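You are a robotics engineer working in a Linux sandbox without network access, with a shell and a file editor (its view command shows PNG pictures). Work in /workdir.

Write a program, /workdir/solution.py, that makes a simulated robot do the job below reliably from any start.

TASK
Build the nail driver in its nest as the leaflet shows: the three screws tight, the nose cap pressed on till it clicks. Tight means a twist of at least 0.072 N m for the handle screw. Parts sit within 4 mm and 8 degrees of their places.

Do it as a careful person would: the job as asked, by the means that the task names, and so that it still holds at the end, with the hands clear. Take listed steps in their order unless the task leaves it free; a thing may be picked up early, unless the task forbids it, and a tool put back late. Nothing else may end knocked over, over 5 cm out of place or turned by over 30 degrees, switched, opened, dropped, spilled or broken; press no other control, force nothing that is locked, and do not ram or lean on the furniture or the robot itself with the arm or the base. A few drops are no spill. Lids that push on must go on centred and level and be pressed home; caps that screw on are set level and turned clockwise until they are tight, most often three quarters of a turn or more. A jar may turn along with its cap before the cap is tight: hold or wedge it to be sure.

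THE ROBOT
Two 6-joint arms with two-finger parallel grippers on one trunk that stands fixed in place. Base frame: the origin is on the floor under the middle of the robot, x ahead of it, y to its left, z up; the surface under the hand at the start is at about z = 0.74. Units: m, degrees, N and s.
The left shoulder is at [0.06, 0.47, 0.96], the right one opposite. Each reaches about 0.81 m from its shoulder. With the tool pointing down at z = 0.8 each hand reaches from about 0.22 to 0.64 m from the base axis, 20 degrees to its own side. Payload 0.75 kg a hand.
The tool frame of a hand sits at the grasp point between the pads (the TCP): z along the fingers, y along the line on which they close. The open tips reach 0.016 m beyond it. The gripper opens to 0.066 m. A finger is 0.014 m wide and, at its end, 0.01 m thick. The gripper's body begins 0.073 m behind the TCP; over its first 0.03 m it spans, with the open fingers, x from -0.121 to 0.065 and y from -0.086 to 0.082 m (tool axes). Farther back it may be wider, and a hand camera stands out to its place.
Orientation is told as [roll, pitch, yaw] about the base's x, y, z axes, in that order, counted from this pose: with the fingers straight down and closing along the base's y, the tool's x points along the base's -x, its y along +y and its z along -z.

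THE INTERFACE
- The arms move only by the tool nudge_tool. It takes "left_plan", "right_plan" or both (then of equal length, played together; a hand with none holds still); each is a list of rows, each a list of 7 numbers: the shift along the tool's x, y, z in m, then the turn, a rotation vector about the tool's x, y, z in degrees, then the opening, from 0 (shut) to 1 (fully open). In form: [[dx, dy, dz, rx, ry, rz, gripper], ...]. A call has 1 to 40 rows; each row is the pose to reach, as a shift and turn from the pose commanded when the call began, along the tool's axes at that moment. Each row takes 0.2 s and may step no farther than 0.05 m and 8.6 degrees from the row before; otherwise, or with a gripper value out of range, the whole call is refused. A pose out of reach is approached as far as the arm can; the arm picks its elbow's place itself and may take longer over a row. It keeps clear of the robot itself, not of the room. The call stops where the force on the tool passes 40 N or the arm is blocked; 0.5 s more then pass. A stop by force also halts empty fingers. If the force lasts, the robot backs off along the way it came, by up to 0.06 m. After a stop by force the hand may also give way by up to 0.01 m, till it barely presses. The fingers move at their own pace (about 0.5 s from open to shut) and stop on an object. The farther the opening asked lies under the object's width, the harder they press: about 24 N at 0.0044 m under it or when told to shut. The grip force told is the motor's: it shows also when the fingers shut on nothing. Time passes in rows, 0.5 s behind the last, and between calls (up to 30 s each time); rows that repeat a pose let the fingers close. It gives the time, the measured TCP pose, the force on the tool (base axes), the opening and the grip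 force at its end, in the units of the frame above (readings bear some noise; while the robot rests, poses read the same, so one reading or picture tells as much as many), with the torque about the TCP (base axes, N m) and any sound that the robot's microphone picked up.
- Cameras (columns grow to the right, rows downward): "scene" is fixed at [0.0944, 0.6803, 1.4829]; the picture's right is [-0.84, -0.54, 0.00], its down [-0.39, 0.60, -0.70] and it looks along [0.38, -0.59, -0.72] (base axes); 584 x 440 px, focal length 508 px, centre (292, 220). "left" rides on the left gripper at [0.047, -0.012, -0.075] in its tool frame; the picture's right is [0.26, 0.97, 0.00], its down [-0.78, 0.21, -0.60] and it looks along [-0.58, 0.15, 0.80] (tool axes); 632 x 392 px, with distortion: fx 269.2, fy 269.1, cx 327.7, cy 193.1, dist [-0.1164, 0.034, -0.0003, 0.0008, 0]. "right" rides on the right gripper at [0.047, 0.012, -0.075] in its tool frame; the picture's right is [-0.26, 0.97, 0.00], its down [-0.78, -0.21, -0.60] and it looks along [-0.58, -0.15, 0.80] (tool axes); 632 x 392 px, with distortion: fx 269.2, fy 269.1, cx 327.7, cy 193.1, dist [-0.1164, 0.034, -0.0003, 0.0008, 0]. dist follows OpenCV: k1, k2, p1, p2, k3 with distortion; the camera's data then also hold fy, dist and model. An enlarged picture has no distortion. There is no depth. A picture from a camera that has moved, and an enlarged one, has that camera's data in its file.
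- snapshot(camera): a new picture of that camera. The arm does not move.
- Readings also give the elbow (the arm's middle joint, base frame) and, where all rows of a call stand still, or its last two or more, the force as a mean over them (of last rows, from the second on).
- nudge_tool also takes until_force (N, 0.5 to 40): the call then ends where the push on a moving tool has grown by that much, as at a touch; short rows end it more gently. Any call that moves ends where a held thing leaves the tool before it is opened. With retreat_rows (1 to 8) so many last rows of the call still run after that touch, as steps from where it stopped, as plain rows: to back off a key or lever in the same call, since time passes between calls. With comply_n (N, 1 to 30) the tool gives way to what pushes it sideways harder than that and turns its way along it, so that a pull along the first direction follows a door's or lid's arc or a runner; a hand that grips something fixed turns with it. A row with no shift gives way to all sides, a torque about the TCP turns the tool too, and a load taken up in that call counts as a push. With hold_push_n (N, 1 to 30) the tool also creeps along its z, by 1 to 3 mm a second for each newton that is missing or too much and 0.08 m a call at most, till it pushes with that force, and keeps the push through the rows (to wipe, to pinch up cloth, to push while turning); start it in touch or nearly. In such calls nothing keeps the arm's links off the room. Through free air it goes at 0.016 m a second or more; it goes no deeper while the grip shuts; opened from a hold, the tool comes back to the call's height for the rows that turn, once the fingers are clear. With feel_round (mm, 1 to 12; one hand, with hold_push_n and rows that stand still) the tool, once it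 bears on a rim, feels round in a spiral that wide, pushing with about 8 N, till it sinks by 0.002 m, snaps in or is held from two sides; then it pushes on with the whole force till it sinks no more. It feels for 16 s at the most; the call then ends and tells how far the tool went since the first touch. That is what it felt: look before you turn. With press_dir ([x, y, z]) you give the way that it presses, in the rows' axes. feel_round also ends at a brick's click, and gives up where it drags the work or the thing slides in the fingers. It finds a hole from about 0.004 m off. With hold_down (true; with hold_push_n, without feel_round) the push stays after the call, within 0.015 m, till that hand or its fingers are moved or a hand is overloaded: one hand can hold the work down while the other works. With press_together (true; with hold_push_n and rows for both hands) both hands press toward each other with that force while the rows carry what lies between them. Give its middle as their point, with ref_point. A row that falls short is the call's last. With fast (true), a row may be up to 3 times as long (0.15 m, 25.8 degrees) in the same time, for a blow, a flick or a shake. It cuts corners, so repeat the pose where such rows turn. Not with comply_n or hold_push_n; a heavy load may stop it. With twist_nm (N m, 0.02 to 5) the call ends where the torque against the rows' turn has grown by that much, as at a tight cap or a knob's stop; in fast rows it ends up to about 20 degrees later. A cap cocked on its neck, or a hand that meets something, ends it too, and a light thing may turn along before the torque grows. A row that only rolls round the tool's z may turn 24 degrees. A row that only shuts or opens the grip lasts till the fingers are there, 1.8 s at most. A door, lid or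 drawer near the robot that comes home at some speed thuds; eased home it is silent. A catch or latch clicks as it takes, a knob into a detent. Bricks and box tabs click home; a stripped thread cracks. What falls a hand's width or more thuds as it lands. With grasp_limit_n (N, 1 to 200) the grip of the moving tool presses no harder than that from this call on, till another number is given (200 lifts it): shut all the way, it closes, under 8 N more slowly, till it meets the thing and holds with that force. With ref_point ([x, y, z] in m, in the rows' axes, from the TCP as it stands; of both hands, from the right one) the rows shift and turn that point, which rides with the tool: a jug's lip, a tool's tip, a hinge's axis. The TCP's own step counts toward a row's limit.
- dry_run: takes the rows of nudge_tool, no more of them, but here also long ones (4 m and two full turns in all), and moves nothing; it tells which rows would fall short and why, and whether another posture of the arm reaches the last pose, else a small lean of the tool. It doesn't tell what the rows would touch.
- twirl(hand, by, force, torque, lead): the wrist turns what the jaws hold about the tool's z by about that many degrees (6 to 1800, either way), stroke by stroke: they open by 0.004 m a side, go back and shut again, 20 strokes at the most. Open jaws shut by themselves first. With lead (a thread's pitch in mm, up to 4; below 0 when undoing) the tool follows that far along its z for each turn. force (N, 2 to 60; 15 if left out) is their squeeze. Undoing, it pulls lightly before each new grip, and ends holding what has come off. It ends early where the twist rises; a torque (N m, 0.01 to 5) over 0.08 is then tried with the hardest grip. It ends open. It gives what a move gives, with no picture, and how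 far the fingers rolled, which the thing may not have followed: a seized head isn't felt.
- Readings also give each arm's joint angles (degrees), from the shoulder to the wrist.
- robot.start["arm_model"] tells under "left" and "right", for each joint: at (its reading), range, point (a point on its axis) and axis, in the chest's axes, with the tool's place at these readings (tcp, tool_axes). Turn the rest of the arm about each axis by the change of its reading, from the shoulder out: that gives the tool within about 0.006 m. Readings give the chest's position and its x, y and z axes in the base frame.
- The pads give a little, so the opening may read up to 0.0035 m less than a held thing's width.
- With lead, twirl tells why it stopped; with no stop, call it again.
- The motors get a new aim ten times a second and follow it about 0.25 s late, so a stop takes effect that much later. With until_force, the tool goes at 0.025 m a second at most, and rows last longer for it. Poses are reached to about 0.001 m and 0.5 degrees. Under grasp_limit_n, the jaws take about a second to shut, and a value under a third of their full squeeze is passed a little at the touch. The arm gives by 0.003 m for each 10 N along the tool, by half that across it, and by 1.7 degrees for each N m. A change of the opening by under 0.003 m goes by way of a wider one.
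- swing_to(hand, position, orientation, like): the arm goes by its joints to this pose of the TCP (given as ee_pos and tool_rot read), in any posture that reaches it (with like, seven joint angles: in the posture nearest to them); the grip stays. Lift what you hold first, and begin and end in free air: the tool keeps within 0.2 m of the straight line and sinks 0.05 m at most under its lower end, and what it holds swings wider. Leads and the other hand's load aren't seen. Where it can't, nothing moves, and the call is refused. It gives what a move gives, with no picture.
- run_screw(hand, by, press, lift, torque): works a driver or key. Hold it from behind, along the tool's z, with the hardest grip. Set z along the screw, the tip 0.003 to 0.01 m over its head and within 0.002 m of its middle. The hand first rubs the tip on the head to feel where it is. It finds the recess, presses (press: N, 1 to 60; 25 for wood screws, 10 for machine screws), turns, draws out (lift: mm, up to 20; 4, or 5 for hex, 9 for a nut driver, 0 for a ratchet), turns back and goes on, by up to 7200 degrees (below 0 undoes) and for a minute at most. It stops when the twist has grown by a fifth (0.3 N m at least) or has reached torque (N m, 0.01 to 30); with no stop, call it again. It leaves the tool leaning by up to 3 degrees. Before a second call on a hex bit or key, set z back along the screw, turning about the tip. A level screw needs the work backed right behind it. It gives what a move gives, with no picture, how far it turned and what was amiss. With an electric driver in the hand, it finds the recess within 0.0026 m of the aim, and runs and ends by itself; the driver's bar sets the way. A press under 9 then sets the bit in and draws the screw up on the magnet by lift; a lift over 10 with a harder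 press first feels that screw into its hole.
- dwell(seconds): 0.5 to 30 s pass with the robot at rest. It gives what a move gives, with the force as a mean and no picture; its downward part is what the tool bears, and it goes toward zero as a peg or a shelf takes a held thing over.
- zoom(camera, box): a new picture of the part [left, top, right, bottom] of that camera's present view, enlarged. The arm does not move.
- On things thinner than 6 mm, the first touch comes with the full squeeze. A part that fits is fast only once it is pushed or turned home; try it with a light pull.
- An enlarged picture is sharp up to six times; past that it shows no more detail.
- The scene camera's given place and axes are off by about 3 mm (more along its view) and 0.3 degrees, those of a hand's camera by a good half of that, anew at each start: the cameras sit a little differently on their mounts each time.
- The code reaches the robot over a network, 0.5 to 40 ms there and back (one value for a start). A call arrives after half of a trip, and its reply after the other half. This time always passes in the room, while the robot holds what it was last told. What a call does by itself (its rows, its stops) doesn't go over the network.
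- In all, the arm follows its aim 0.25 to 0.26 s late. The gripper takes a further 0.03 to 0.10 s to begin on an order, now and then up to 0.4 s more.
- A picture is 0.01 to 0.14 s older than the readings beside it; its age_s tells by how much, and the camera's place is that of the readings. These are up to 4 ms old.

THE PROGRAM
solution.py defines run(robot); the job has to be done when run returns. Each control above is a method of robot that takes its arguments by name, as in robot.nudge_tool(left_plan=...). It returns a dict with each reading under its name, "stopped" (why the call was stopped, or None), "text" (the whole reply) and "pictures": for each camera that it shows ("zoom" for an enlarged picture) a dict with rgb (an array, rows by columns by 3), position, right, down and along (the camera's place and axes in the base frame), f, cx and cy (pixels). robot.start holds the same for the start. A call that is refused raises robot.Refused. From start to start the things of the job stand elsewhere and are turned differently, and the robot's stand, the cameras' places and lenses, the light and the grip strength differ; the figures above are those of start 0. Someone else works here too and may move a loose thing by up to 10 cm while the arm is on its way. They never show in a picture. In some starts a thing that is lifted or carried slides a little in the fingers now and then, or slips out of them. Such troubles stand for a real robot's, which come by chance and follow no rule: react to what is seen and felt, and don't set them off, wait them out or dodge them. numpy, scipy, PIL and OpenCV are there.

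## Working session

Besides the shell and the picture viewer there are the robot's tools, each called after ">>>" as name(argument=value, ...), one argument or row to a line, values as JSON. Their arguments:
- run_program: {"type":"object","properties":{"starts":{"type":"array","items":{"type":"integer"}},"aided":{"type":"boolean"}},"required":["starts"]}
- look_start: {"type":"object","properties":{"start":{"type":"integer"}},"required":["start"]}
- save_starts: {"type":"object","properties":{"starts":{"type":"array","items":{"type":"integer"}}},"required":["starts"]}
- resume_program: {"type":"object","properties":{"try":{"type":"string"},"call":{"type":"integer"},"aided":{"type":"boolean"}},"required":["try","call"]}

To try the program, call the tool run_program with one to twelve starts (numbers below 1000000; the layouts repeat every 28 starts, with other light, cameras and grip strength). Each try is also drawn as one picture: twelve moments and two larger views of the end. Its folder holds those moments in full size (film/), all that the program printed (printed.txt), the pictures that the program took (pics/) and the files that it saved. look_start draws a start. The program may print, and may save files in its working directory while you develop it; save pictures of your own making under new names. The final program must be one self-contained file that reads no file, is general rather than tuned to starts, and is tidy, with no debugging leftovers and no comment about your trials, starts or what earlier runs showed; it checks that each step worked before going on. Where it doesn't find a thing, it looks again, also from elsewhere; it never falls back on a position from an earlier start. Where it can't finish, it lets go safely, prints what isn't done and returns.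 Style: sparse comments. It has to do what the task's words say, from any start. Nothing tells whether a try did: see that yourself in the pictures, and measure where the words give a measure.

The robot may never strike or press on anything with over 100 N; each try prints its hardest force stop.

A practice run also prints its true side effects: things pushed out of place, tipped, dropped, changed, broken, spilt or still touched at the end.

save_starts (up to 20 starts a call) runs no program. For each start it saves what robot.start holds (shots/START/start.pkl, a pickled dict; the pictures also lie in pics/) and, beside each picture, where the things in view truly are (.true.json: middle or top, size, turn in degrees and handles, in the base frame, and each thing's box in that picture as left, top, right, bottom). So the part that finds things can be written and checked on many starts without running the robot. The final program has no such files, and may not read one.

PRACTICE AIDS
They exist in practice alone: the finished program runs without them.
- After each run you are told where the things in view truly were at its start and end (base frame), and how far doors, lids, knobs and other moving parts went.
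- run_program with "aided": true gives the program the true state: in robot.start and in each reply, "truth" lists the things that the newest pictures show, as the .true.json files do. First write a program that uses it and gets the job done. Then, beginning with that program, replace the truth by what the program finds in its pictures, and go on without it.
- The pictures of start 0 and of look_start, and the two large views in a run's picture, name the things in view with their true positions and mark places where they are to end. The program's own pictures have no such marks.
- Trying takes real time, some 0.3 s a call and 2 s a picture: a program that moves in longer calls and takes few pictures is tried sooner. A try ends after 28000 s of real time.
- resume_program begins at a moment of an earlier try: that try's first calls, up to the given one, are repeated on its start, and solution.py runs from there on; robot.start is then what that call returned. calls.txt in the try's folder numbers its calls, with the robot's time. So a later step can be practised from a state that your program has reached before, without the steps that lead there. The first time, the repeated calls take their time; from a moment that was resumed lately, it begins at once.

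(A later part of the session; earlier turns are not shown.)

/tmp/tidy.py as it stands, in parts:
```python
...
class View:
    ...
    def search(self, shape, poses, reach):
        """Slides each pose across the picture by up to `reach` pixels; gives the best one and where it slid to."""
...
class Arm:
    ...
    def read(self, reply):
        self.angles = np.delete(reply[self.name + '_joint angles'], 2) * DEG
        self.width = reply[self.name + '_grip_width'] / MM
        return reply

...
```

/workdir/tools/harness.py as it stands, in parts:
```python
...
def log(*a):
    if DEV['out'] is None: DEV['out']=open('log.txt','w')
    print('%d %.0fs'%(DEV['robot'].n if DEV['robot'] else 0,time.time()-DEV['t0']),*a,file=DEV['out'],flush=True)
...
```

```bash
cd /workdir && cat > /tmp/p3.py <<'EOF'
import re,glob,numpy as np
np.set_printoptions(precision=1,suppress=True)
V=lambda s:np.array([float(x) for x in s.split()])
allm=[]
for d in sorted(glob.glob('/workdir/runs/04[1235]_*')):
    try: L=open(d+'/log.txt').read().split('\n')
    except: continue
    first=[];pk=None;pops=0;pecks=[];later=[];lp=0
    for l in L:
        m=re.search(r' peck \[(.*?)\] \[(.*?)\] B\[(.*?)\] z(-?\d+) sz(-?\d+)',l)
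        if m: pk=V(m[1]),V(m[2]),V(m[3]);pecks.append(pk[0][:2]+pk[1]);n=0;inn=max(abs(pk[2]))<=1;continue
        m=re.search(r' press (\d+) \[(.*?)\] \[(.*?)\] B\[(.*?)\] z(-?\d+) sz(-?\d+)',l)
        if m and pk and inn:
            n+=1;out=max(abs(V(m[4])))>2
            if n==1: first.append(V(m[3]));pops+=out
            elif out: lp+=1
            else: later.append(V(m[3]))
            if out: inn=False
    if first: print(d[-13:].replace('start',''),'n',len(first),'pop',pops,lp,'first',np.median(first,0),'later',np.median(later,0)[:2] if later else '','peck',np.median(pecks,0),len(pecks))
EOF
python /tmp/p3.py; ls runs/045_start1018/pics | tail -3
```

```text
/041_176 n 1 pop 0 0 first [-0.7 -0.7  2. ] later [-0.9 -0.9] peck [-0.8 -0.9] 2
/041_178 n 3 pop 0 0 first [ 0.2 -0.4  2. ] later [-0.1 -0.6] peck [ 0.5 -1.2] 3
/041_179 n 3 pop 0 0 first [-0.5 -0.7  1.7] later [-0.2 -0.5] peck [-0.5 -1.6] 6
/041_187 n 3 pop 0 0 first [-0.8 -0.2  1.8] later [-0.5 -0.4] peck [ 0.1 -1.1] 4
/041_194 n 3 pop 0 1 first [-0.8 -0.5  1. ] later [-0.2 -0.6] peck [-0.1 -0.6] 6
/042_196 n 3 pop 0 0 first [-0.4 -0.5  1.5] later [-0.4 -0.1] peck [-0.6 -0.9] 4
/042_197 n 5 pop 3 0 first [-1.3  0.2  3.7] later [-0.5 -0.3] peck [-1.8 -1.4] 8
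/042_200 n 4 pop 0 0 first [-0.3 -0.6  2. ] later [ 0.1 -0.6] peck [ 0.1 -1.2] 6
/042_204 n 6 pop 0 2 first [-0.8 -1.   1.4] later [ 0.2 -0.2] peck [-0.9 -0.7] 6
/042_205 n 3 pop 0 0 first [-0.2 -0.3  1.6] later [-0.2  0.2] peck [-0.7 -0. ] 3
/042_208 n 3 pop 0 0 first [ 0.  -0.8  1.9] later [ 0.1 -0.5] peck [-0.9 -0.9] 4
/042_212 n 2 pop 0 0 first [ 0.2 -1.1  1.3] later [-0.  -0.3] peck [-0.4 -0.9] 3
/043_226 n 3 pop 0 0 first [-1.1 -1.3  2. ] later [-0.4  0.1] peck [-2.9 -1.2] 6
/043_229 n 3 pop 0 0 first [-0.9 -0.5  1.9] later [-0.3 -0.6] peck [-0.3 -0.8] 3
/043_238 n 3 pop 0 0 first [-0.1 -1.   1.5] later [-0.2 -0.6] peck [-1.5 -1.5] 5
/043_239 n 3 pop 0 0 first [ 0.1 -0.8  1.3] later [-0.2 -0.3] peck [-0.4 -1.6] 5
/043_241 n 3 pop 0 0 first [-0.2 -0.7  1.8] later [ 0.1 -0.6] peck [-1.  -2.7] 6
/043_242 n 3 pop 0 0 first [ 0.1 -0.5  2.1] later [ 0.2 -0.5] peck [-0.3 -0.9] 4
/043_245 n 3 pop 0 1 first [-0.8 -0.2  2.2] later [-0.3 -0.1] peck [ 0.2 -0.1] 3
/043_246 n 3 pop 0 0 first [-0.5  0.5  1.2] later [ 0.  -0.4] peck [-0.2 -1.6] 7
/043_247 n 3 pop 0 0 first [ 0.4 -0.6  2.1] later [ 0.4 -0.4] peck [-0.5 -1.9] 3
/043_251 n 3 pop 0 0 first [-0.  -0.5  2. ] later [-0.2 -0.5] peck [-0.6 -0.7] 4
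045_1011 n 4 pop 0 0 first [-0.8 -0.2  1.9] later [-0.2 -0.4] peck [ 0.2 -1.1] 4
045_1014 n 3 pop 0 0 first [-0.2 -0.3  1.4] later [-0.5  0.5] peck [0.1 0.1] 3
045_1018 n 5 pop 0 0 first [-0.7  0.2  2.1] later [-1.   0.8] peck [-0.5 -0.6] 11
045_1019 n 3 pop 0 0 first [0.3 0.3 1.5] later [ 0.2 -0.6] peck [-0.7 -0.9] 5
045_1021 n 3 pop 0 0 first [-0.5 -0.3  1.9] later [ 0.2 -0.6] peck [-0.5 -1.2] 3
045_1027 n 3 pop 0 0 first [-0.1 -0.2  1.6] later [-0.3  0.2] peck [-0.8 -0.9] 8
045_1028 n 3 pop 0 0 first [0.4 0.  2.2] later [ 0.6 -0.6] peck [-0.5 -1.3] 3
045_1033 n 11 pop 9 1 first [-2.6  1.4  3. ] later [-0.5 -0.1] peck [-2.4 -1.1] 19
996_zoom.png
999_zoom.json
999_zoom.png
```

```bash
cd /workdir; wc -l src/*.py; cat src/k_driver.py
```

```text
    90 src/a_geom.py
   165 src/b_shape.py
   159 src/c_view.py
   256 src/d_arm.py
   172 src/e_parts.py
   303 src/f_bench.py
   204 src/g_survey.py
   155 src/h_search.py
    64 src/i_plan.py
   267 src/j_hands.py
    90 src/k_driver.py
    25 src/kin0.py
   317 src/m_job.py
  2267 total

# ---------------------------------------------------------------- the screwdriver

# Presses as (N, s). The harder the press, the more twist the bit carries before it slips.
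RUNNING, SEATING = [(7, 1), (9, 1), (11, 1)], [(12, 1), (12, 1), (12, 0.4), (12, 0.4)]


class Driving(Handler):
    """Works the electric screwdriver, which runs while its bit is pressed down."""

    def peck(self, arm, recess, lead):
        """Sets the bit down toward a recess, aiming `lead` mm beside it; gives how many mm it ends from it."""
        tool = recess @ inv(arm.hold)
        arm.feel(shift(*lead, -2.5) @ tool, 0.003)
        log('peck', arm.miss(tool), lead, bit())
        return arm.miss(tool)

    def run_down(self, arm, seat, height, anchors):
        """Runs the screw down and lets the bit ratchet on it; tells whether the bit is still in the recess."""
        tool, aside = arm.pose, np.zeros(2)
        for force, seconds in RUNNING[:int(height / 1.4)] + SEATING:
            reply = arm.push(frame(tool[:3, :3], np.r_[tool[:2, 3] + aside, arm.pose[2, 3] - 1.5 * MM]), -force * Z, seconds)
            miss = (apply(tool, TIP * MM) - apply(arm.pose, TIP * MM))[:2]
            aside += 0.4 * miss * max(1 - MM / (norm(miss) + 1e-9), 0)
            log('press', force, miss / MM, arm.miss(tool), bit(), said(reply), reply[arm.name + '_moment'])
            if norm(miss) > 9 * MM or arm.miss(tool)[2] > height + 10 or reply['stopped']:
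                return False
        tip = (inv(seat) @ self.locate(arm, anchors) @ arm.pose @ arm.hold)[:3, 3] / MM
        log('tip', tip, *DEV['held'])
        return norm(tip[:2]) < 3.5

    def tighten(self, arm, screw, spin):
        half = self.halves[0]
        seat, anchors = half.pose @ screw.home @ spin, [self.nest, half]
        tools = [raised(seat, h) @ inv(arm.hold) for h in (22, 2, 50)]
        self.travel(arm, tools[0])
        with self.watching(arm, seat[:3, 3] + np.outer((11, 20, 92, 122), Z * MM), tools):
            height, lead, drives = RESTING, np.zeros(2), 0
            for attempt in range(14):
                slack = min(0.15 * attempt, 1)
                recess = shift(*self.random.normal(size=2) * slack) @ raised(seat, height + RECESS)
                back = self.align(arm, raised(recess, 6.5), anchors, inv(self.locate(arm, anchors)), 1.1)
                log('aim', self.watcher and self.watcher.name, apply(inv(back) @ arm.pose @ arm.hold, np.zeros(3)) / MM - seat[:3, 3] / MM, bit())
                miss = self.peck(arm, back @ recess, lead)
                lead = np.clip(lead + 0.6 * miss[:2], -2.5, 2.5)
                engaged = norm(miss[:2]) < 2.2 + slack and -2 - slack < miss[2] < 2.8 + slack
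                driven = engaged and self.run_down(arm, seat, height, anchors)
                arm.go(raised(arm.pose, 12))
                if engaged or attempt > 2:
                    seen = self.rise(self.glance(self.watcher or arm, screw), screw)
                    height = (0 if driven else height) if seen is None else np.clip(seen, 0, RESTING + attempt / 2)
                    screw.pose, drives = raised(half.pose @ screw.home, height), drives + driven
                    if driven and (height < 1.5 or drives > 1 + bool(self.watcher)):
                        screw.tight = True
                        return
        raise Failed('a screw would not tighten')

    def put_back(self, arm):
        """Feels for the hole in the block with the bit, and lowers the screwdriver into it."""
        home, lead = self.rack.pose, np.zeros(3)
        self.travel(arm, raised(home, 75) @ inv(arm.hold))
        for attempt in range(40):
            if attempt % 8 == 0:
                self.locate(arm, doubt=0.5)
            aside = rot(Z * 2.4 * attempt) @ X * 1.3 * np.sqrt(attempt) * MM
            tool = frame(p=aside) @ home @ inv(arm.hold)
            arm.go(raised(tool, 68), 1.2)
            arm.feel(shift(*lead[:2], 54) @ tool)
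            lead = 0.4 * arm.miss(tool)
            log('put back', arm.miss(raised(tool, 60)), *DEV['held'], bit())
            if arm.miss(raised(tool, 60))[2] > 2.5:
                arm.feel(raised(arm.pose, (home[2, 3] - (arm.pose @ arm.hold)[2, 3]) / MM), 0.006)
                log('put back', arm.miss(tool), bit())
                return self.release(arm, home, 9)
        raise Failed('the screwdriver would not go back into its block')

    def drive(self):
        driver, half = self.driver, self.halves[0]
        screws = [screw for screw in self.screws if not screw.tight]
        move = plan(self.arms, driver, driver.grasps, [raised(half.pose @ s.home, 9) for s in screws], self.terrain(driver), 1)
        if move is None:
            raise Failed('the screwdriver is out of reach')
        self.rack.pose = rested(RACK, self.rack.pose, self.pick(driver, move, 85))
        for screw, place in zip(screws, move.places):
            slid = move.grasp.pose[2, 3] - inv(move.arm.hold)[2, 3]
            log('slid %.1f' % (slid / MM))
            if slid < 11 * MM:
                self.tighten(move.arm, screw, place.spin)
        self.put_back(move.arm)
        return all(screw.tight for screw in screws)
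```

```bash
cd /workdir; cat src/m_job.py; cat tools/main.py
```

```text
# ---------------------------------------------------------------- the job

class Builder(Driving):
    """Follows the leaflet."""

    shoved = False

    def footprint(self):
        """Points on the table plan that the work will cover."""
        half, tube = self.parts[:2]
        points = [apply(half.home, half.points), apply(tube.home, tube.points), apply(shift(35) @ self.cap.home, self.cap.points)]
        return cKDTree(apply(self.nest.pose, np.vstack(points))[:, :2])

    def stopover(self, part, goal):
        """A free and level place for a part on its way to a goal, and the move that takes it there."""
        terrain, work, options = self.terrain(part), self.footprint(), []
        for _ in range(3000):
            xy = self.nest.middle[:2] + self.random.normal(size=2) * (0.11, 0.16)
            ground = terrain.at(terrain.exact, xy)
            if ground > TABLE + MM and part.name != 'screw':
                continue
            attitude = frame(part.pose[:3, :3]) if part.name == 'screw' and self.random.random() < 0.5 else np.eye(4)
            pose = placed(part.shape, xy, TABLE + PLATE * (ground > TABLE + MM), turn(Z, self.random.uniform(0, 360)) @ attitude)
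            points = apply(pose, part.points)
            room = (points[::4, None] + circle((0, 0, 0), 0.014, n=8)).reshape(-1, 3)
            if (np.ptp(terrain.at(terrain.exact, room)) < MM and terrain.at(terrain.wide, room).max() < TABLE + PLATE + MM
                    and self.on_table(room - 0.02 * X).all() and work.query(points[:, :2])[0].min() > 0.038):
                legs = (part.spares, part.pose, [pose]), (part.grasps, pose, [goal])
                far = 2 * norm(xy - part.middle[:2]) + 2 * norm(xy - goal[:2, 3])
                options.append((far + sum(ranked(self.arms, part, *leg)[0][0] for leg in legs), pose))
            if len(options) > (100 if part.name == 'screw' else 250):
                break
        start, found = part.pose, (None, None)
        for cost, pose in sorted(options, key=lambda o: o[0])[:25]:
            move = np.isfinite(cost) and plan(self.arms, part, part.spares, [pose], terrain)
            if move:
                part.pose = pose
                onward = plan(self.arms, part, part.grasps, [goal], terrain, part.drop)
                part.pose = start
                log('stopover', '%.1f' % cost, '%.1f' % move.cost, onward and '%.1f' % onward.cost)
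                if onward:
                    return pose, move
                found = found if found[1] else (pose, move)
        return found

    def put_aside(self, part, goal):
        """Moves a part to a place from which it is easier to take to a goal; tells whether there is one."""
        pose, move = self.stopover(part, goal)
        log('ASIDE', part.name, '0', move and (move.arm.name, apply(inv(self.nest.pose) @ pose, part.shape.middle) / MM))
        if move:
            self.pick(part, move)
            self.set_down(part, move, pose)
            log('TRUTH', tr(part))
            self.find(part, part.middle[None])
        return bool(move)

    def make_room(self, part):
        """Pushes the screwdriver block a little aside, once, if that puts a part within reach; tells whether it has."""
        home, terrain, spins = self.rack.pose, self.terrain(), self.screws[0].spins
        fists = pinches((0, 0, 0), Y, 0, 0, leans=range(-55, 56, 5))
        for spot, way in () if self.shoved else (((0, 152), -Y), ((0, -58), Y), ((-60, 46), X), ((60, 46), -X)):
            way, spot = home[:3, :3] @ way, home @ shift(*spot, 46)
            self.rack.pose = self.driver.pose = raised(home, 32, way)
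            helps = plan(self.arms, part, part.spares, [], self.terrain(part))
            self.rack.pose = self.driver.pose = home
            pushes = [(stance(arm, spot, spins, fist, terrain, (0,)), arm) for arm in self.arms for fist in fists]
            push, arm = min(pushes, key=lambda p: p[0].cost if p[0] else np.inf)
            log('ROOM', way, bool(helps), push and (arm.name, push.cost, push.tool[:3, 2]))
            if helps and push:
                self.shoved = True
                self.travel(arm, raised(push.tool, 40), 0)
                arm.go(push.tool, 1.5)
                arm.feel(raised(push.tool, 41, way))
                log('shoved', arm.miss(push.tool))
                arm.go(push.tool)
                self.find(self.driver, self.driver.middle[None])
                log('block', untwist(inv(home) @ self.rack.pose) / U6)
                return True
        return False

    def persist(self, part, step, tries=8):
        """Repeats a step with a part until it says that it has worked."""
        lost = False
        for _ in range(tries):
            try:
                if self.held(part):
                    self.free_hands()
                elif lost and (part.pose is not None or part.trail is not None):
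                    self.relocate(part)
                lost = False
                if part.pose is None:
                    self.find(part, self.nest.middle[None])
                if step():
                    return
            except (Lost, Blocked) as error:
                log('LOST', part.name, type(error).__name__, error, tr(part))
                lost = True
        raise Failed('the %s would not go into its place' % part.name)

    def relocate(self, part):
        """Finds a part again, which may also lie in its place or on it."""
        trail, part.fitted = part.trail if part.pose is None else part.middle[None], False
        if part is not self.driver and all(p.fitted for p in self.parts[:min(self.parts.index(part), 8)]):
            home = self.base(part).pose @ part.home
            if norm((trail - apply(home, part.shape.middle))[:, :2], axis=1).min() < 0.035:
                part.pose = home if part.pose is None else part.pose
                if self.confirm(part, self.active) is not None:
                    return
        self.find(part, trail)

    def clear_away(self, screw):
        if self.footprint().query(apply(screw.pose, screw.points)[:, :2])[0].min() > 0.024:
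            return True
        if not self.put_aside(screw, self.nest.pose @ screw.home):
            raise Failed('a screw is in the way and out of reach')
        return False

    def assign_holes(self):
        screws = [s for s in self.screws if not s.fitted]
        homes = min(itertools.permutations(s.home for s in screws), key=lambda homes: sum(
            min(ranked(self.arms, s, s.grasps, s.pose, [self.nest.pose @ home])[0][0], 10)
            for s, home in zip(screws, homes) if s.pose is not None))
        for screw, home in zip(screws, homes):
            screw.home = home

    def snap(self, arm, way):
        """Pushes the held cap harder and harder along the tube, until it clicks."""
        cap, tool = self.cap, arm.pose
        for force in (4, 8, 12, 15, 18, 21, 24, 27):
            try:
                reply = arm.push(raised(tool, (arm.pose - tool)[:3, 3] @ way / MM - 4, way), -force * way, 0.6)
            finally:
                cap.tight = arm.clicked
            log('snap %d' % force, reply['stopped'], said(reply), self.offset(cap, arm.pose @ arm.hold))
            if cap.tight or arm.adrift or self.offset(cap, arm.pose @ arm.hold)[0] < -9:
                break

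    def verify(self, part, views):
        """Tells whether a part is in its place (None if it is not seen), and notes where it is."""
        if part.name == 'screw':
            heights = [h for h in (self.rise(view, part) for view in views) if h is not None]
            part.pose = raised(self.halves[0].pose @ part.home, np.mean(heights)) if heights else part.pose
            return bool(heights) or None
        seen = self.check(views, part)
        if seen is None:
            return None
        half = self.halves[0]
        if self.astray(part, seen):
            part.pose = seen
            return False
        part.pose = rested(part.shape, self.nest.pose, seen) if part is half else half.pose @ shift(self.offset(part, seen)[0]) @ part.home
        return True

    def confirm(self, part, arm, there=None):
        """Looks at a part from elsewhere, unless it is known already to be there, in its place."""
        views = []
        for choice in (100, 6, 6):
            if there or (there is not None and len(views) > 1):
                break
            if self.shoot(arm, part.middle, 0.2, choice):
                views.append(self.glance(arm, part))
                there = self.verify(part, views[-2:])
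        log('TRUTH', part.name, there, self.offset(part, part.pose), off(part))
        part.fitted = bool(there) or (part is self.cap and part.tight)
        return there

    def fit(self, part):
        """Takes a part to its place in the work; tells whether it is there."""
        goal, anchors = self.base(part).pose @ part.home, self.anchors(part)
        way = goal[:3, 0] if part is self.cap else Z
        if part is self.spring:
            goal = goal @ shift(self.offset(self.ram, self.ram.pose)[0] / 2)
        goals, terrain = [goal @ shift(part.route[-1][0])], self.terrain(part)
        move = plan(self.arms, part, part.grasps, goals, terrain, part.drop)
        if move is None and self.put_aside(part, goals[0]):
            return False
        move = move or plan(self.arms, part, part.grasps, goals, terrain, 2 * part.drop)
        log('PLAN', part.name, move and (move.arm.name, round(float(move.cost), 2), move.pick.gap, round(float(move.places[0].lift), 1), move.pick.tool[2, :3], move.places[0].tool[2, :3]))
        if move is None and self.make_room(part):
            return False
        if move is None:
            raise Failed('the %s is out of reach' % part.name)
        arm, place = move.arm, move.places[0]
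        self.pick(part, move)
        lift = place.lift
        if part.axis is X and lift:
            lift = np.clip(self.terrain().finger_lift(goal @ place.spin @ inv(arm.hold), arm.width + 5) + 2, lift, lift + 3)
        route = [raised(goal @ shift(x) @ place.spin, max(z, lift)) for x, z in part.route]
        tools = [T @ inv(arm.hold) for T in (raised(route[0], 8 if way is Z else 25), route[-1], raised(route[0], 35))]
        self.travel(arm, tools[0])
        with self.watching(arm, apply(route[0], part.lead) + np.outer((2, 8), Z * MM), tools, way * (way is not Z)):
            self.insert(arm, route, anchors, way)
            log('arrived', True, '%.1f' % lift)
            if part is self.cap:
                self.snap(arm, way)
            self.release(arm, goal @ shift(0 if part.tight else part.route[-1][0]))
            there = self.verify(part, [self.glance(a, part) for a in (self.watcher, arm) if a])
        if self.confirm(part, arm, there) is None and not part.fitted:
            self.find(part, part.middle[None])
        return part.fitted

    def regrasp(self, part, grasps, goal):
        """Takes hold of a part that lies in the work, so as to slide it to a goal; gives the arm."""
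        move = plan(self.arms, part, grasps, [goal], self.terrain(part), 1.5)
        log('SLIDE', part.name, move and (move.arm.name, round(float(move.cost), 2), move.pick.gap, move.pick.lift, move.places[0].lift))
        if move is None:
            raise Failed('the %s is out of reach' % part.name)
        self.pick(part, move, 0)
        return move.arm

    def set_ram(self, x, within):
        """Fits the ram and slides it until it is x mm ahead of its place; tells whether it is there."""
        ram, along = self.ram, self.halves[0].pose[:3, 0]
        if not (ram.fitted or self.fit(ram)):
            return False
        pose, at = ram.pose, self.offset(ram, ram.pose)[0]
        if abs(x - at) > within:
            distance = np.clip(x - at, -10.5, 10.5)
            spot = np.mean(POCKETS[2]) - ram.home[0, 3] / MM - at - distance / 2
            arm = self.regrasp(ram, pinches((spot, 0, 0), Y, 17.5, -1.5, leans=range(-30, 31, 5)), pose @ shift(distance))
            tool, lead = raised(raised(arm.pose, distance, along), -2.5), 0
            for _ in range(4):
                arm.feel(raised(tool, lead, along), 0.003)
                log('drag', arm.miss(tool) @ self.nest.pose[:3, :3])
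                if abs(arm.miss(tool) @ along) < 1.2:
                    break
                lead = np.clip(lead + 0.7 * arm.miss(tool) @ along, -4, 4)
            self.release(arm, pose @ shift(distance - arm.miss(tool) @ along))
            self.confirm(ram, arm, self.verify(ram, [self.glance(arm, ram)]))
        return ram.fitted and abs(x - self.offset(ram, ram.pose)[0]) <= within

    def set_cap(self):
        """Fits the cap and presses it on; tells whether it has clicked."""
        cap, half = self.cap, self.halves[0]
        if (cap.fitted or self.fit(cap)) and not cap.tight:
            arm = self.regrasp(cap, cap.grasps, half.pose @ cap.home)
            self.snap(arm, half.pose[:3, 0])
            self.release(arm, half.pose @ cap.home)
            self.confirm(cap, arm)
        return cap.tight

    def build(self):
        self.first_look()
        log('FOUND', [t.name for t in self.things if t.pose is None])
        checkpoint(self, 'looked')
        self.assign_holes()
        for screw in self.screws:
            self.persist(screw, lambda: self.clear_away(screw))
        for part in self.parts[:8]:
            checkpoint(self, part.name.replace(' ', '_'))
            if DEV.get('short') and part in self.parts[2:7]:
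                part.fitted = True
                continue
            self.persist(part, lambda: self.set_ram(6.5, 2.4) if part is self.ram else part.fitted or self.fit(part))
            if part is self.spring:
                self.persist(self.ram, lambda: self.set_ram(-1, 1.9))
        self.close_up()
        if DEV.get('inner'): return
        for k, screw in enumerate(self.screws):
            if k and DEV.get('short'):
                screw.tight = True
                continue
            checkpoint(self, 'screw%d' % k)
            self.assign_holes()
            self.persist(screw, lambda: screw.fitted or self.fit(screw))
        checkpoint(self, 'driver')
        self.persist(self.driver, self.drive)
        checkpoint(self, 'cap')
        self.persist(self.cap, self.set_cap)

    def close_up(self):
        """From here on the two halves are one thing, and hide what is inside."""
        half = self.halves[0]
        half.shape, half.relief = CLOSED, (None, [])
        for part in self.parts[2:6] + self.halves[1:]:
            part.pose = None

    def free_hands(self):
        for arm in self.arms:
            if arm.held is self.driver:
                self.put_back(arm)
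            elif arm.held:
                self.lay_down(arm)

    def leave(self):
        """Puts down what is still held, and takes the hands away."""
        with suppress(Failed):
            self.free_hands()
        for arm in self.arms:
            if arm.held:
                self.lay_down(arm)
        if self.active:
            self.park(self.active)

    def lay_down(self, arm):
        """Lowers the held part onto the nearest free place: as it is, but the screwdriver on its side."""
        part, terrain, pose = arm.held, self.terrain(), arm.pose @ arm.hold
        attitude = turn(unit(np.cross(Z, arm.pose[:3, 2])), 90 * (part is self.driver)) @ frame(pose[:3, :3])
        for step in sorted(self.random.normal(size=(600, 2)) * 0.12, key=norm):
            spot = placed(part.shape, pose[:2, 3] + step, TABLE, attitude)
            points, tool = apply(spot, part.points), spot @ inv(arm.hold)
            if (terrain.at(terrain.wide, points).max() < TABLE + MM and self.on_table(points - 0.02 * X).all()
                    and arm.reaches(tool, 3) and terrain.body_lift(arm, tool) < 0):
                self.travel(arm, raised(tool, 20))
                arm.feel(tool)
                upright = placed(part.shape, pose[:2, 3] + step, TABLE, flat(0, 0, 0, heading(pose)))
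                return self.release(arm, spot if part is self.driver else upright)

    def undone(self):
        steps = ['the %s is not in its place' % p.name for p in self.parts[:-1] if not p.fitted]
        steps += ['a screw is not tight' for screw in self.screws if not screw.tight]
        if not self.cap.tight:
            steps.append('the cap has not clicked')
        if self.driver.pose is None or self.driver.pose[2, 2] < 0.9:
            steps.append('the screwdriver is not in its block')
        return steps


def run(robot):
    cv2.setNumThreads(1)
    builder = Builder(robot)
    for step in (builder.build, builder.leave):
        try:
            step()
        except Exception as error:
            print('Stopped:', error)
    print('\n'.join('Not done: ' + step for step in builder.undone()) or 'The nail driver is built.')
```

```bash
cd /workdir; cat src/j_hands.py; cat src/i_plan.py
```

```text
# ---------------------------------------------------------------- moving parts

TIPS = frame(p=TIP * MM)


class Handler(Searcher):
    """Picks parts up and sets them in place, by sight."""

    def drift(self, view, anchors):
        """The correction of the hand's pose that the things in view ask for, and the camera's covariance after it."""
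        camera, cov = view.pose, spread(2.5, 0.6)
        for things, reach in ((anchors, 9), (anchors[1:], 1))[:len(anchors)]:
            first = things[0]
            group, T = Group([(t.shape, inv(first.pose) @ t.pose) for t in things]), inv(camera) @ first.pose
            prior = carried(T, cov) + loose(group, first.pose, 0.3, 0.15)
            seen, seen_cov, share = view.track(group, [view.pose @ T], prior, reach)
            show(view, Thing(first.name, group), seen, share)
            if share > 0.45:
                T = inv(view.pose) @ seen
                camera, cov = first.pose @ inv(T), carried(inv(T), seen_cov)
        return camera @ inv(view.pose), cov

    def watch(self, arm, part, pose, anchors, margin):
        """A view of a part, with the drift of that camera's hand and its covariance."""
        points, lead = apply(pose, part.shape.corners), apply(pose, part.lead)
        if part is self.driver:
            drift = self.drift(self.view(arm, lead[None], 45), anchors) if anchors else (np.eye(4), spread(2.5, 0.6))
            return self.view(arm, points[points[:, 2] > lead[2] + 0.08], 15), *drift
        if part is self.cap and anchors:
            points, margin = np.vstack([points, apply(self.halves[0].pose, np.array([125, 0, HALF]) * MM)]), 20
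        elif arm is self.watcher:
            points = points[norm(points - lead, axis=1) < 0.1]
        view = self.view(arm, points, margin)
        return view, *self.drift(view, anchors)

    def locate(self, arm, anchors=(), doubt=1.0):
        """Updates how the part lies in the fingers; gives the correction of the hand's pose."""
        part, hand = arm.held, arm.pose
        own, drift, own_cov = self.watch(arm, part, hand @ arm.hold, anchors, 30)
        if self.watcher:
            side, side_drift, side_cov = self.watch(self.watcher, part, hand @ arm.hold, anchors, 35)
            there = inv(side_drift) @ drift
        fits = []
        for pivot, doubt, cost in ((0, doubt, 0), (0, 2, 0.07), *[(a, 1, 0.12) for a in part.sway * np.array([-3, 3, -6, 6])]):
            pose, *poses = [hand @ TIPS @ turn(Y, pivot + a * doubt * part.sway) @ inv(TIPS) @ arm.hold for a in (0, -1, 1, -2, 2)]
            cov = carried(inv(TIPS) @ arm.hold, spread(np.array([2, 0.5, 2]) * doubt, np.array([1.5, part.sway, 1.5]) * doubt))
            seen, seen_cov, share = own.track(part.shape, [pose, *poses], cov, 3 * doubt)
            shares = [share]
            if share > 0.45:
                pose, cov = seen, 2 * seen_cov
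            true = drift @ pose
            if self.watcher:
                both = cov + carried(inv(own.pose) @ pose, own_cov)
                total = both + carried(inv(side.pose) @ there @ pose, side_cov)
                seen, _, share = side.track(part.shape, [there @ pose], total, 1 + 3 * doubt)
                shares.append(share)
                if share > 0.45:
                    pull = np.linalg.solve(total, untwist(inv(there @ pose) @ seen))
                    pose, true = pose @ twist(cov @ pull), true @ twist(both @ pull)
            fits.append((np.mean(shares) - cost, pose, true, shares))
            if min(shares) - cost > 0.58:
                break
        _, pose, true, shares = max(fits, key=lambda fit: fit[0])
        show(own, part, pose, shares[0])
        if self.watcher: show(side, part, inv(side_drift) @ true, shares[1])
        DEV['held'] = np.array(shares), untwist(inv(hand @ TIPS) @ pose @ inv(arm.hold) @ TIPS) / U6
        arm.hold = inv(hand) @ pose
        return true @ inv(pose)

    def sight(self, arm, part):
        """Takes a close look at a part that is about to be picked; None if it is not there."""
        view = self.view(arm, apply(part.pose, part.shape.corners), 45 if part.cradled else 25)
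        if part.cradled:
            drift = self.drift(view, [self.board])[0]
            poses, reach = [inv(drift) @ part.pose], 3
            cov = spread([1, 0.7, 0.5], [0.1, 0.5, 0.7])
        else:
            poses, reach = turned(part.shape, part.pose, (0, -5, 5)), 8
            cov = loose(part.shape, part.pose, 4, 4) + unsure(view, part.pose, *(2.5, 0.6) if part is self.driver else (0.7, 0.2))
        seen, _, share = view.track(part.shape, poses, cov, reach)
        show(view, part, seen, share)
        log('sight', part.name, '%.2f' % share, untwist(inv(part.pose) @ seen) / U6)
        return seen if share > 0.4 else None

    def pick(self, part, move, lift=25):
        """Takes hold of a part and lifts it; gives the pose in which it lay."""
        arm, grasp, stance = move.arm, move.grasp, move.pick
        terrain, way, opening = self.terrain(), way_out(stance.tool), grasp.width + 2 * stance.gap
        height = next((h for h in range(35, 200, 5) if terrain.flight_lift(arm, raised(stance.tool, h, way), opening) < 0), 200)
        self.travel(arm, raised(stance.tool, height, way), opening)
        seen = self.sight(arm, part)
        if seen is None:
            raise Lost('the %s has moved' % part.name)
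        pose = rested(part.shape, part.pose, seen)
        tool = raised(pose @ stance.spin @ grasp.pose, stance.lift)
        arm.go(raised(tool, 16, way), 1.2)
        if np.ptp(apply(pose, part.shape.corners)[:, 2]) < 0.012 or (part is self.ram and not lift):
            arm.go(raised(tool, 3.5, way), 0.8)
            if part.cradled or not lift:
                arm.grip(grasp.width + 4.5)
            arm.feel(raised(tool, np.clip(terrain.finger_lift(tool, opening) - 3, -8, -4.5)), 0.003)
        else:
            arm.go(tool, 1.2, 0.005)
        log('pick miss', arm.miss(tool))
        arm.grip(0)
        log('pick width %.1f' % arm.width)
        if part.cradled and arm.width > grasp.width + 2:
            arm.grip(arm.width + 4)
            arm.go(raised(arm.pose, 2.5), 1.2)
            arm.grip(0)
            log('pick again', arm.miss(tool), 'width %.1f' % arm.width)
        if not grasp.width - 5 < arm.width < grasp.width + 2:
            arm.grip(max(opening, arm.width + 4))
            arm.go(raised(tool, height, way))
            raise Lost('the fingers missed the %s' % part.name)
        hand = arm.pose
        hold = inv(hand) @ pose @ stance.spin
        hold = shift(y=-(hold @ grasp.pose)[1, 3] / MM) @ hold
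        arm.take(part, hold)
        part.pose, part.cradled = None, False
        if lift:
            arm.go(raised(arm.pose, lift))
        if lift and part.name != 'screw':
            self.locate(arm)
            log('lifted', *DEV['held'])
        return hand @ arm.hold

    def align(self, arm, target, anchors, back, within=0.9):
        """Brings the held part to a pose by sight; gives the way from true poses to the hand's own there."""
        terrain = self.terrain()
        for _ in range(5):
            tool = back @ target @ inv(arm.hold)
            if not arm.reaches(tool, -2, 0.004) or terrain.body_lift(arm, tool, terrain.near) > 8:
                raise Blocked('the %s lies too askew in the fingers' % arm.held.name)
            arm.go(tool, within)
            back = inv(self.locate(arm, anchors, 0.5))
            miss = arm.miss(back @ target @ inv(arm.hold))
            log('align', miss @ self.nest.pose[:3, :3], *DEV['held'])
            if norm(miss * (1, 1, 0.4)) < within:
                break
        return back

    def release(self, arm, pose, gap=3):
        part, way = arm.held, way_out(arm.pose)
        arm.let_go(gap)
        part.pose = pose
        if self.watcher: show(self.view(self.watcher, apply(pose, part.shape.corners), 35), part, pose, arm.width)
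        arm.go(raised(arm.pose, 35, way), step=0.007)

    def short(self, arm, pose, way):
        """How many mm each corner of the held part has still to go, against a way, to get to a pose."""
        corners = arm.held.shape.corners
        return (apply(arm.pose @ arm.hold, corners) - apply(pose, corners)) @ way / MM

    def advance(self, arm, target, anchors, back, way, last, slack):
        """Moves the held part on to a pose, easing it in if it catches; gives whether it is there, and the new `back`."""
        part = arm.held
        seating = last and part in self.halves
        for force, near in zip((3, 5, 7, 0), np.minimum((2.7, 3.4, 4.1, 9), slack)):
            arm.feel(back @ target @ inv(arm.hold))
            back = inv(self.locate(arm, anchors, 0.7))
            tool, short = back @ target @ inv(arm.hold), self.short(arm, back @ target, way)
            aside = norm(np.cross(arm.miss(tool), way))
            log('step', force, arm.miss(tool) @ self.nest.pose[:3, :3], 'high %.1f %.1f' % (short.min(), short.max()), *DEV['held'], off(part))
            if not force or (short.max() < (1.3 if seating else near if part.axis is X else 2.7) and aside < 2.3):
                break
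            if short.max() > slack:
                if not (last and part.axis is None and arm.rub(raised(tool, short.mean()))):
                    break
            elif seating:
                arm.push(raised(tool, -3), -force * Z, 0.6)
        return short.max() < slack and aside < 3.2, back

    def insert(self, arm, route, anchors, way):
        """Takes the held part along a route, and starts over where it stays caught."""
        part, back = arm.held, inv(self.locate(arm, anchors))
        log('over', self.watcher and self.watcher.name, *DEV['held'])
        for attempt in range(6):
            slack = part.slack + 0.5 * attempt * (part.axis is X and part.drop > 3)
            back = self.align(arm, route[0], anchors, back, 1.6 if 'ram' in part.name else 0.9)
            for target in route[1:]:
                there, back = self.advance(arm, target, anchors, back, way, target is route[-1], slack)
                if not there:
                    arm.go(raised(arm.pose, -self.short(arm, back @ route[0], way).min(), way))
                    break
            else:
                return
        raise Blocked('the %s catches on its way in' % part.name)

    def set_down(self, part, move, pose):
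        """Stands the held part on a level place."""
        arm, pose = move.arm, pose @ move.places[0].spin
        self.travel(arm, raised(pose, 20) @ inv(arm.hold))
        if part.name != 'screw':
            self.locate(arm)
            log('set down', *DEV['held'])
        arm.go(raised(pose, 5) @ inv(arm.hold), 1.0)
        arm.feel(raised(pose, -1.5) @ inv(arm.hold), 0.002)
        log('set down', arm.miss(pose @ inv(arm.hold)))
        self.release(arm, rested(part.shape, pose, arm.pose @ arm.hold))

    def check(self, views, part):
        """Where a part that was let go lies, in its place or on top of it; None if it is not seen."""
        middle, home, fits = frame(p=part.shape.middle), self.base(part).pose @ part.home, []
        drifts = [self.drift(view, self.anchors(part)) for view in views]
        places = [np.clip(self.offset(part, part.pose)[0], *part.room), *range(round(part.room[0] / 8) * 8, int(part.room[1]) + 4, 8)]
        guesses = [(home @ shift(x), spread([3, 1, 1], 2), 0) for x in places] + [(part.pose, spread(2, 4), 0.07)]
        for up, tilt in [(8, 0 * X)] + [(6, a * s) for a in np.eye(3) for s in (-14, 14)]:
            guesses.append((raised(home @ shift(places[0]) @ middle @ turn(tilt, 1) @ inv(middle), up), spread(2, 5), 0.1))
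        for k, (pose, cov, cost) in enumerate(guesses):
            cov, shares = carried(inv(middle), cov), []
            for view, (drift, camera_cov) in zip(views, drifts):
                prior = cov + carried(inv(view.pose) @ inv(drift) @ pose, camera_cov)
                seen, seen_cov, share = view.track(part.shape, [inv(drift) @ pose], prior, 5 if not any(s > 0.45 for s in shares) else 3)
                shares.append(share)
                if share > 0.45:
                    pose, cov = drift @ seen, 2 * seen_cov
            fits.append((np.mean(shares) - cost, pose, shares, k))
            if min(shares) > 0.65 and not cost and part is not self.cap:
                break
        _, pose, shares, k = max(fits, key=lambda fit: fit[0])
        for v, d, s in zip(views, drifts, shares): show(v, part, inv(d[0]) @ pose, s)
        log('check', part.name, k, np.array(shares), np.array([f[0] for f in fits]), self.offset(part, pose), off(part))
        return pose if max(shares) > 0.5 else None

    def base(self, part):
        return self.nest if part is self.halves[0] else self.halves[0]

    def anchors(self, part):
        """The things by which the cameras take their bearings at a part's place."""
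        return self.parts[:2] if part is self.cap else list(dict.fromkeys([self.nest, self.base(part)]))

    def offset(self, part, pose):
        """How far, in mm along the axes of the work, a part at this pose is from its place."""
        return (apply(inv(self.base(part).pose) @ pose, part.shape.middle) - apply(part.home, part.shape.middle)) / MM

    def astray(self, part, pose):
        """Whether a part that is seen at a pose is out of its place."""
        axes = np.eye(3) if part.axis is None else [part.axis]
        x, y, z = self.offset(part, pose)
        tilt = max(angle(pose[:3, :3] @ axis, self.nest.pose[:3, :3] @ axis) for axis in axes)
        tilt = min(tilt, 180 - tilt) if len(part.plays) > len(part.spins) else tilt
        high, askew = (2, 3) if part in self.halves else (3.3, 9)
        return not part.room[0] < x < part.room[1] or abs(y) > 3.5 or z > high or tilt > askew

    def glance(self, arm, part):
        """A view of a part that lies in its place or near it."""
        if part.name == 'screw':
            return self.view(arm, (self.halves[0].pose @ part.home)[None, :3, 3], 40)
        return self.view(arm, apply(part.pose, part.shape.corners), 60 if part is self.cap else 35)

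    def rise(self, view, screw):
        """How many mm a screw's head stands over its seat; None if it is not seen over its hole."""
        half, fits = self.halves[0], []
        seat = half.pose @ screw.home
        view.blockers = [blocker for blocker in view.blockers if blocker[0] is not screw.shape]
        drift, camera_cov = self.drift(view, [self.nest, half])
        for height in np.arange(0, 11, 2.5):
            pose = inv(drift) @ raised(seat, height)
            cov = spread([0.5, 0.5, 1.5], 1) + carried(inv(view.pose) @ pose, camera_cov)
            seen, _, share = view.track(HEAD, [pose], cov, 1.5)
            fits.append((share, (inv(seat) @ drift @ seen)[:3, 3] / MM, seen))
        share, place, seen = max(fits, key=lambda fit: fit[0])
        show(view, Thing('head', HEAD), seen, share)
        log('rise', '%.2f' % share, place, off(screw))
        return place[2] if share > 0.5 and norm(place[:2]) < 2 else None

# ---------------------------------------------------------------- choosing grasps

Stance = namedtuple('Stance', 'cost tool spin gap lift')
Move = namedtuple('Move', 'cost arm grasp pick places')


def way_out(T):
    """The steepest direction in which the fingers can leave what is between them."""
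    return unit(Z - T[2, 1] * T[:3, 1])


def stance(arm, pose, spins, grasp, terrain, gaps, drop=0.0, run_up=0.0):
    """The easiest way for an arm to have a part in this grasp at this pose, or up to `drop` mm over it.

    The hand must also have room `run_up` mm farther along the part.
    """
    tools = pose @ spins @ grasp.pose
    costs, best = arm.strain(tools), None
    for k in np.argsort(costs)[:np.isfinite(costs).sum()]:
        if best and best.cost < costs[k]:
            break
        T, before = tools[k], raised(tools[k], run_up, pose[:3, 0])
        if not (arm.reaches(T, 4) and arm.reaches(raised(before, 45), 2)):
            continue
        for gap in gaps:
            lift = max(terrain.finger_lift(raised(T, h, way_out(T)), grasp.width + 2 * gap) for h in (0, 8, 20)) + 1
            cost = costs[k] + 0.3 * (gaps[0] - gap) + max(lift, 0) * 1.5 / max(drop, 1)
            if (lift <= drop and (not best or cost < best.cost)
                    and all(terrain.body_lift(arm, raised(tool, max(lift, 0))) < 0 for tool in (T, before))):
                best = Stance(cost, T, spins[k], gap, max(lift, 0))
    return best


def estimates(arm, grasps, pose, spins, picking):
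    """For each grasp, the least strain of holding a part at this pose."""
    tools = np.array([g.skew @ g.pose if picking else g.pose for g in grasps])
    return arm.strain((pose @ spins)[:, None] @ tools).min(axis=0)


def ranked(arms, part, grasps, pose, goals):
    """(least cost, arm, grasp) for all ways to take a part from a pose to goals, the easiest first."""
    options = []
    for arm in arms:
        least = estimates(arm, grasps, pose, part.spins, True)
        least += sum(estimates(arm, grasps, goal, part.plays, False) for goal in goals)
        options += [(cost + g.cost, arm, g) for cost, g in zip(least, grasps)]
    return sorted(options, key=lambda o: o[0])


def plan(arms, part, grasps, goals, terrain, drop=0.0):
    """The easiest way to take a part from where it lies and hold it at each of the goals, or None."""
    best, limit, run_up = None, np.inf, part.route[0][0] - part.route[-1][0]
    for least, arm, grasp in ranked(arms, part, grasps, part.pose, goals):
        if least >= limit:
            break
        gaps = (min(6, (SPAN - grasp.width) / 2), 3) if grasp.skew is STRAIGHT else (10,)
        stances = [stance(arm, part.pose, part.spins @ grasp.skew, grasp, terrain, gaps, 0 if part.cradled else 2.5)]
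        for goal in goals:
            stances.append(stances[-1] and stance(arm, goal, part.plays, grasp, terrain, (3,), drop, run_up))
        if stances[-1] and grasp.cost + sum(s.cost for s in stances) < limit:
            limit = grasp.cost + sum(s.cost for s in stances)
            best = Move(limit, arm, grasp, stances[0], stances[1:])
    return best
```

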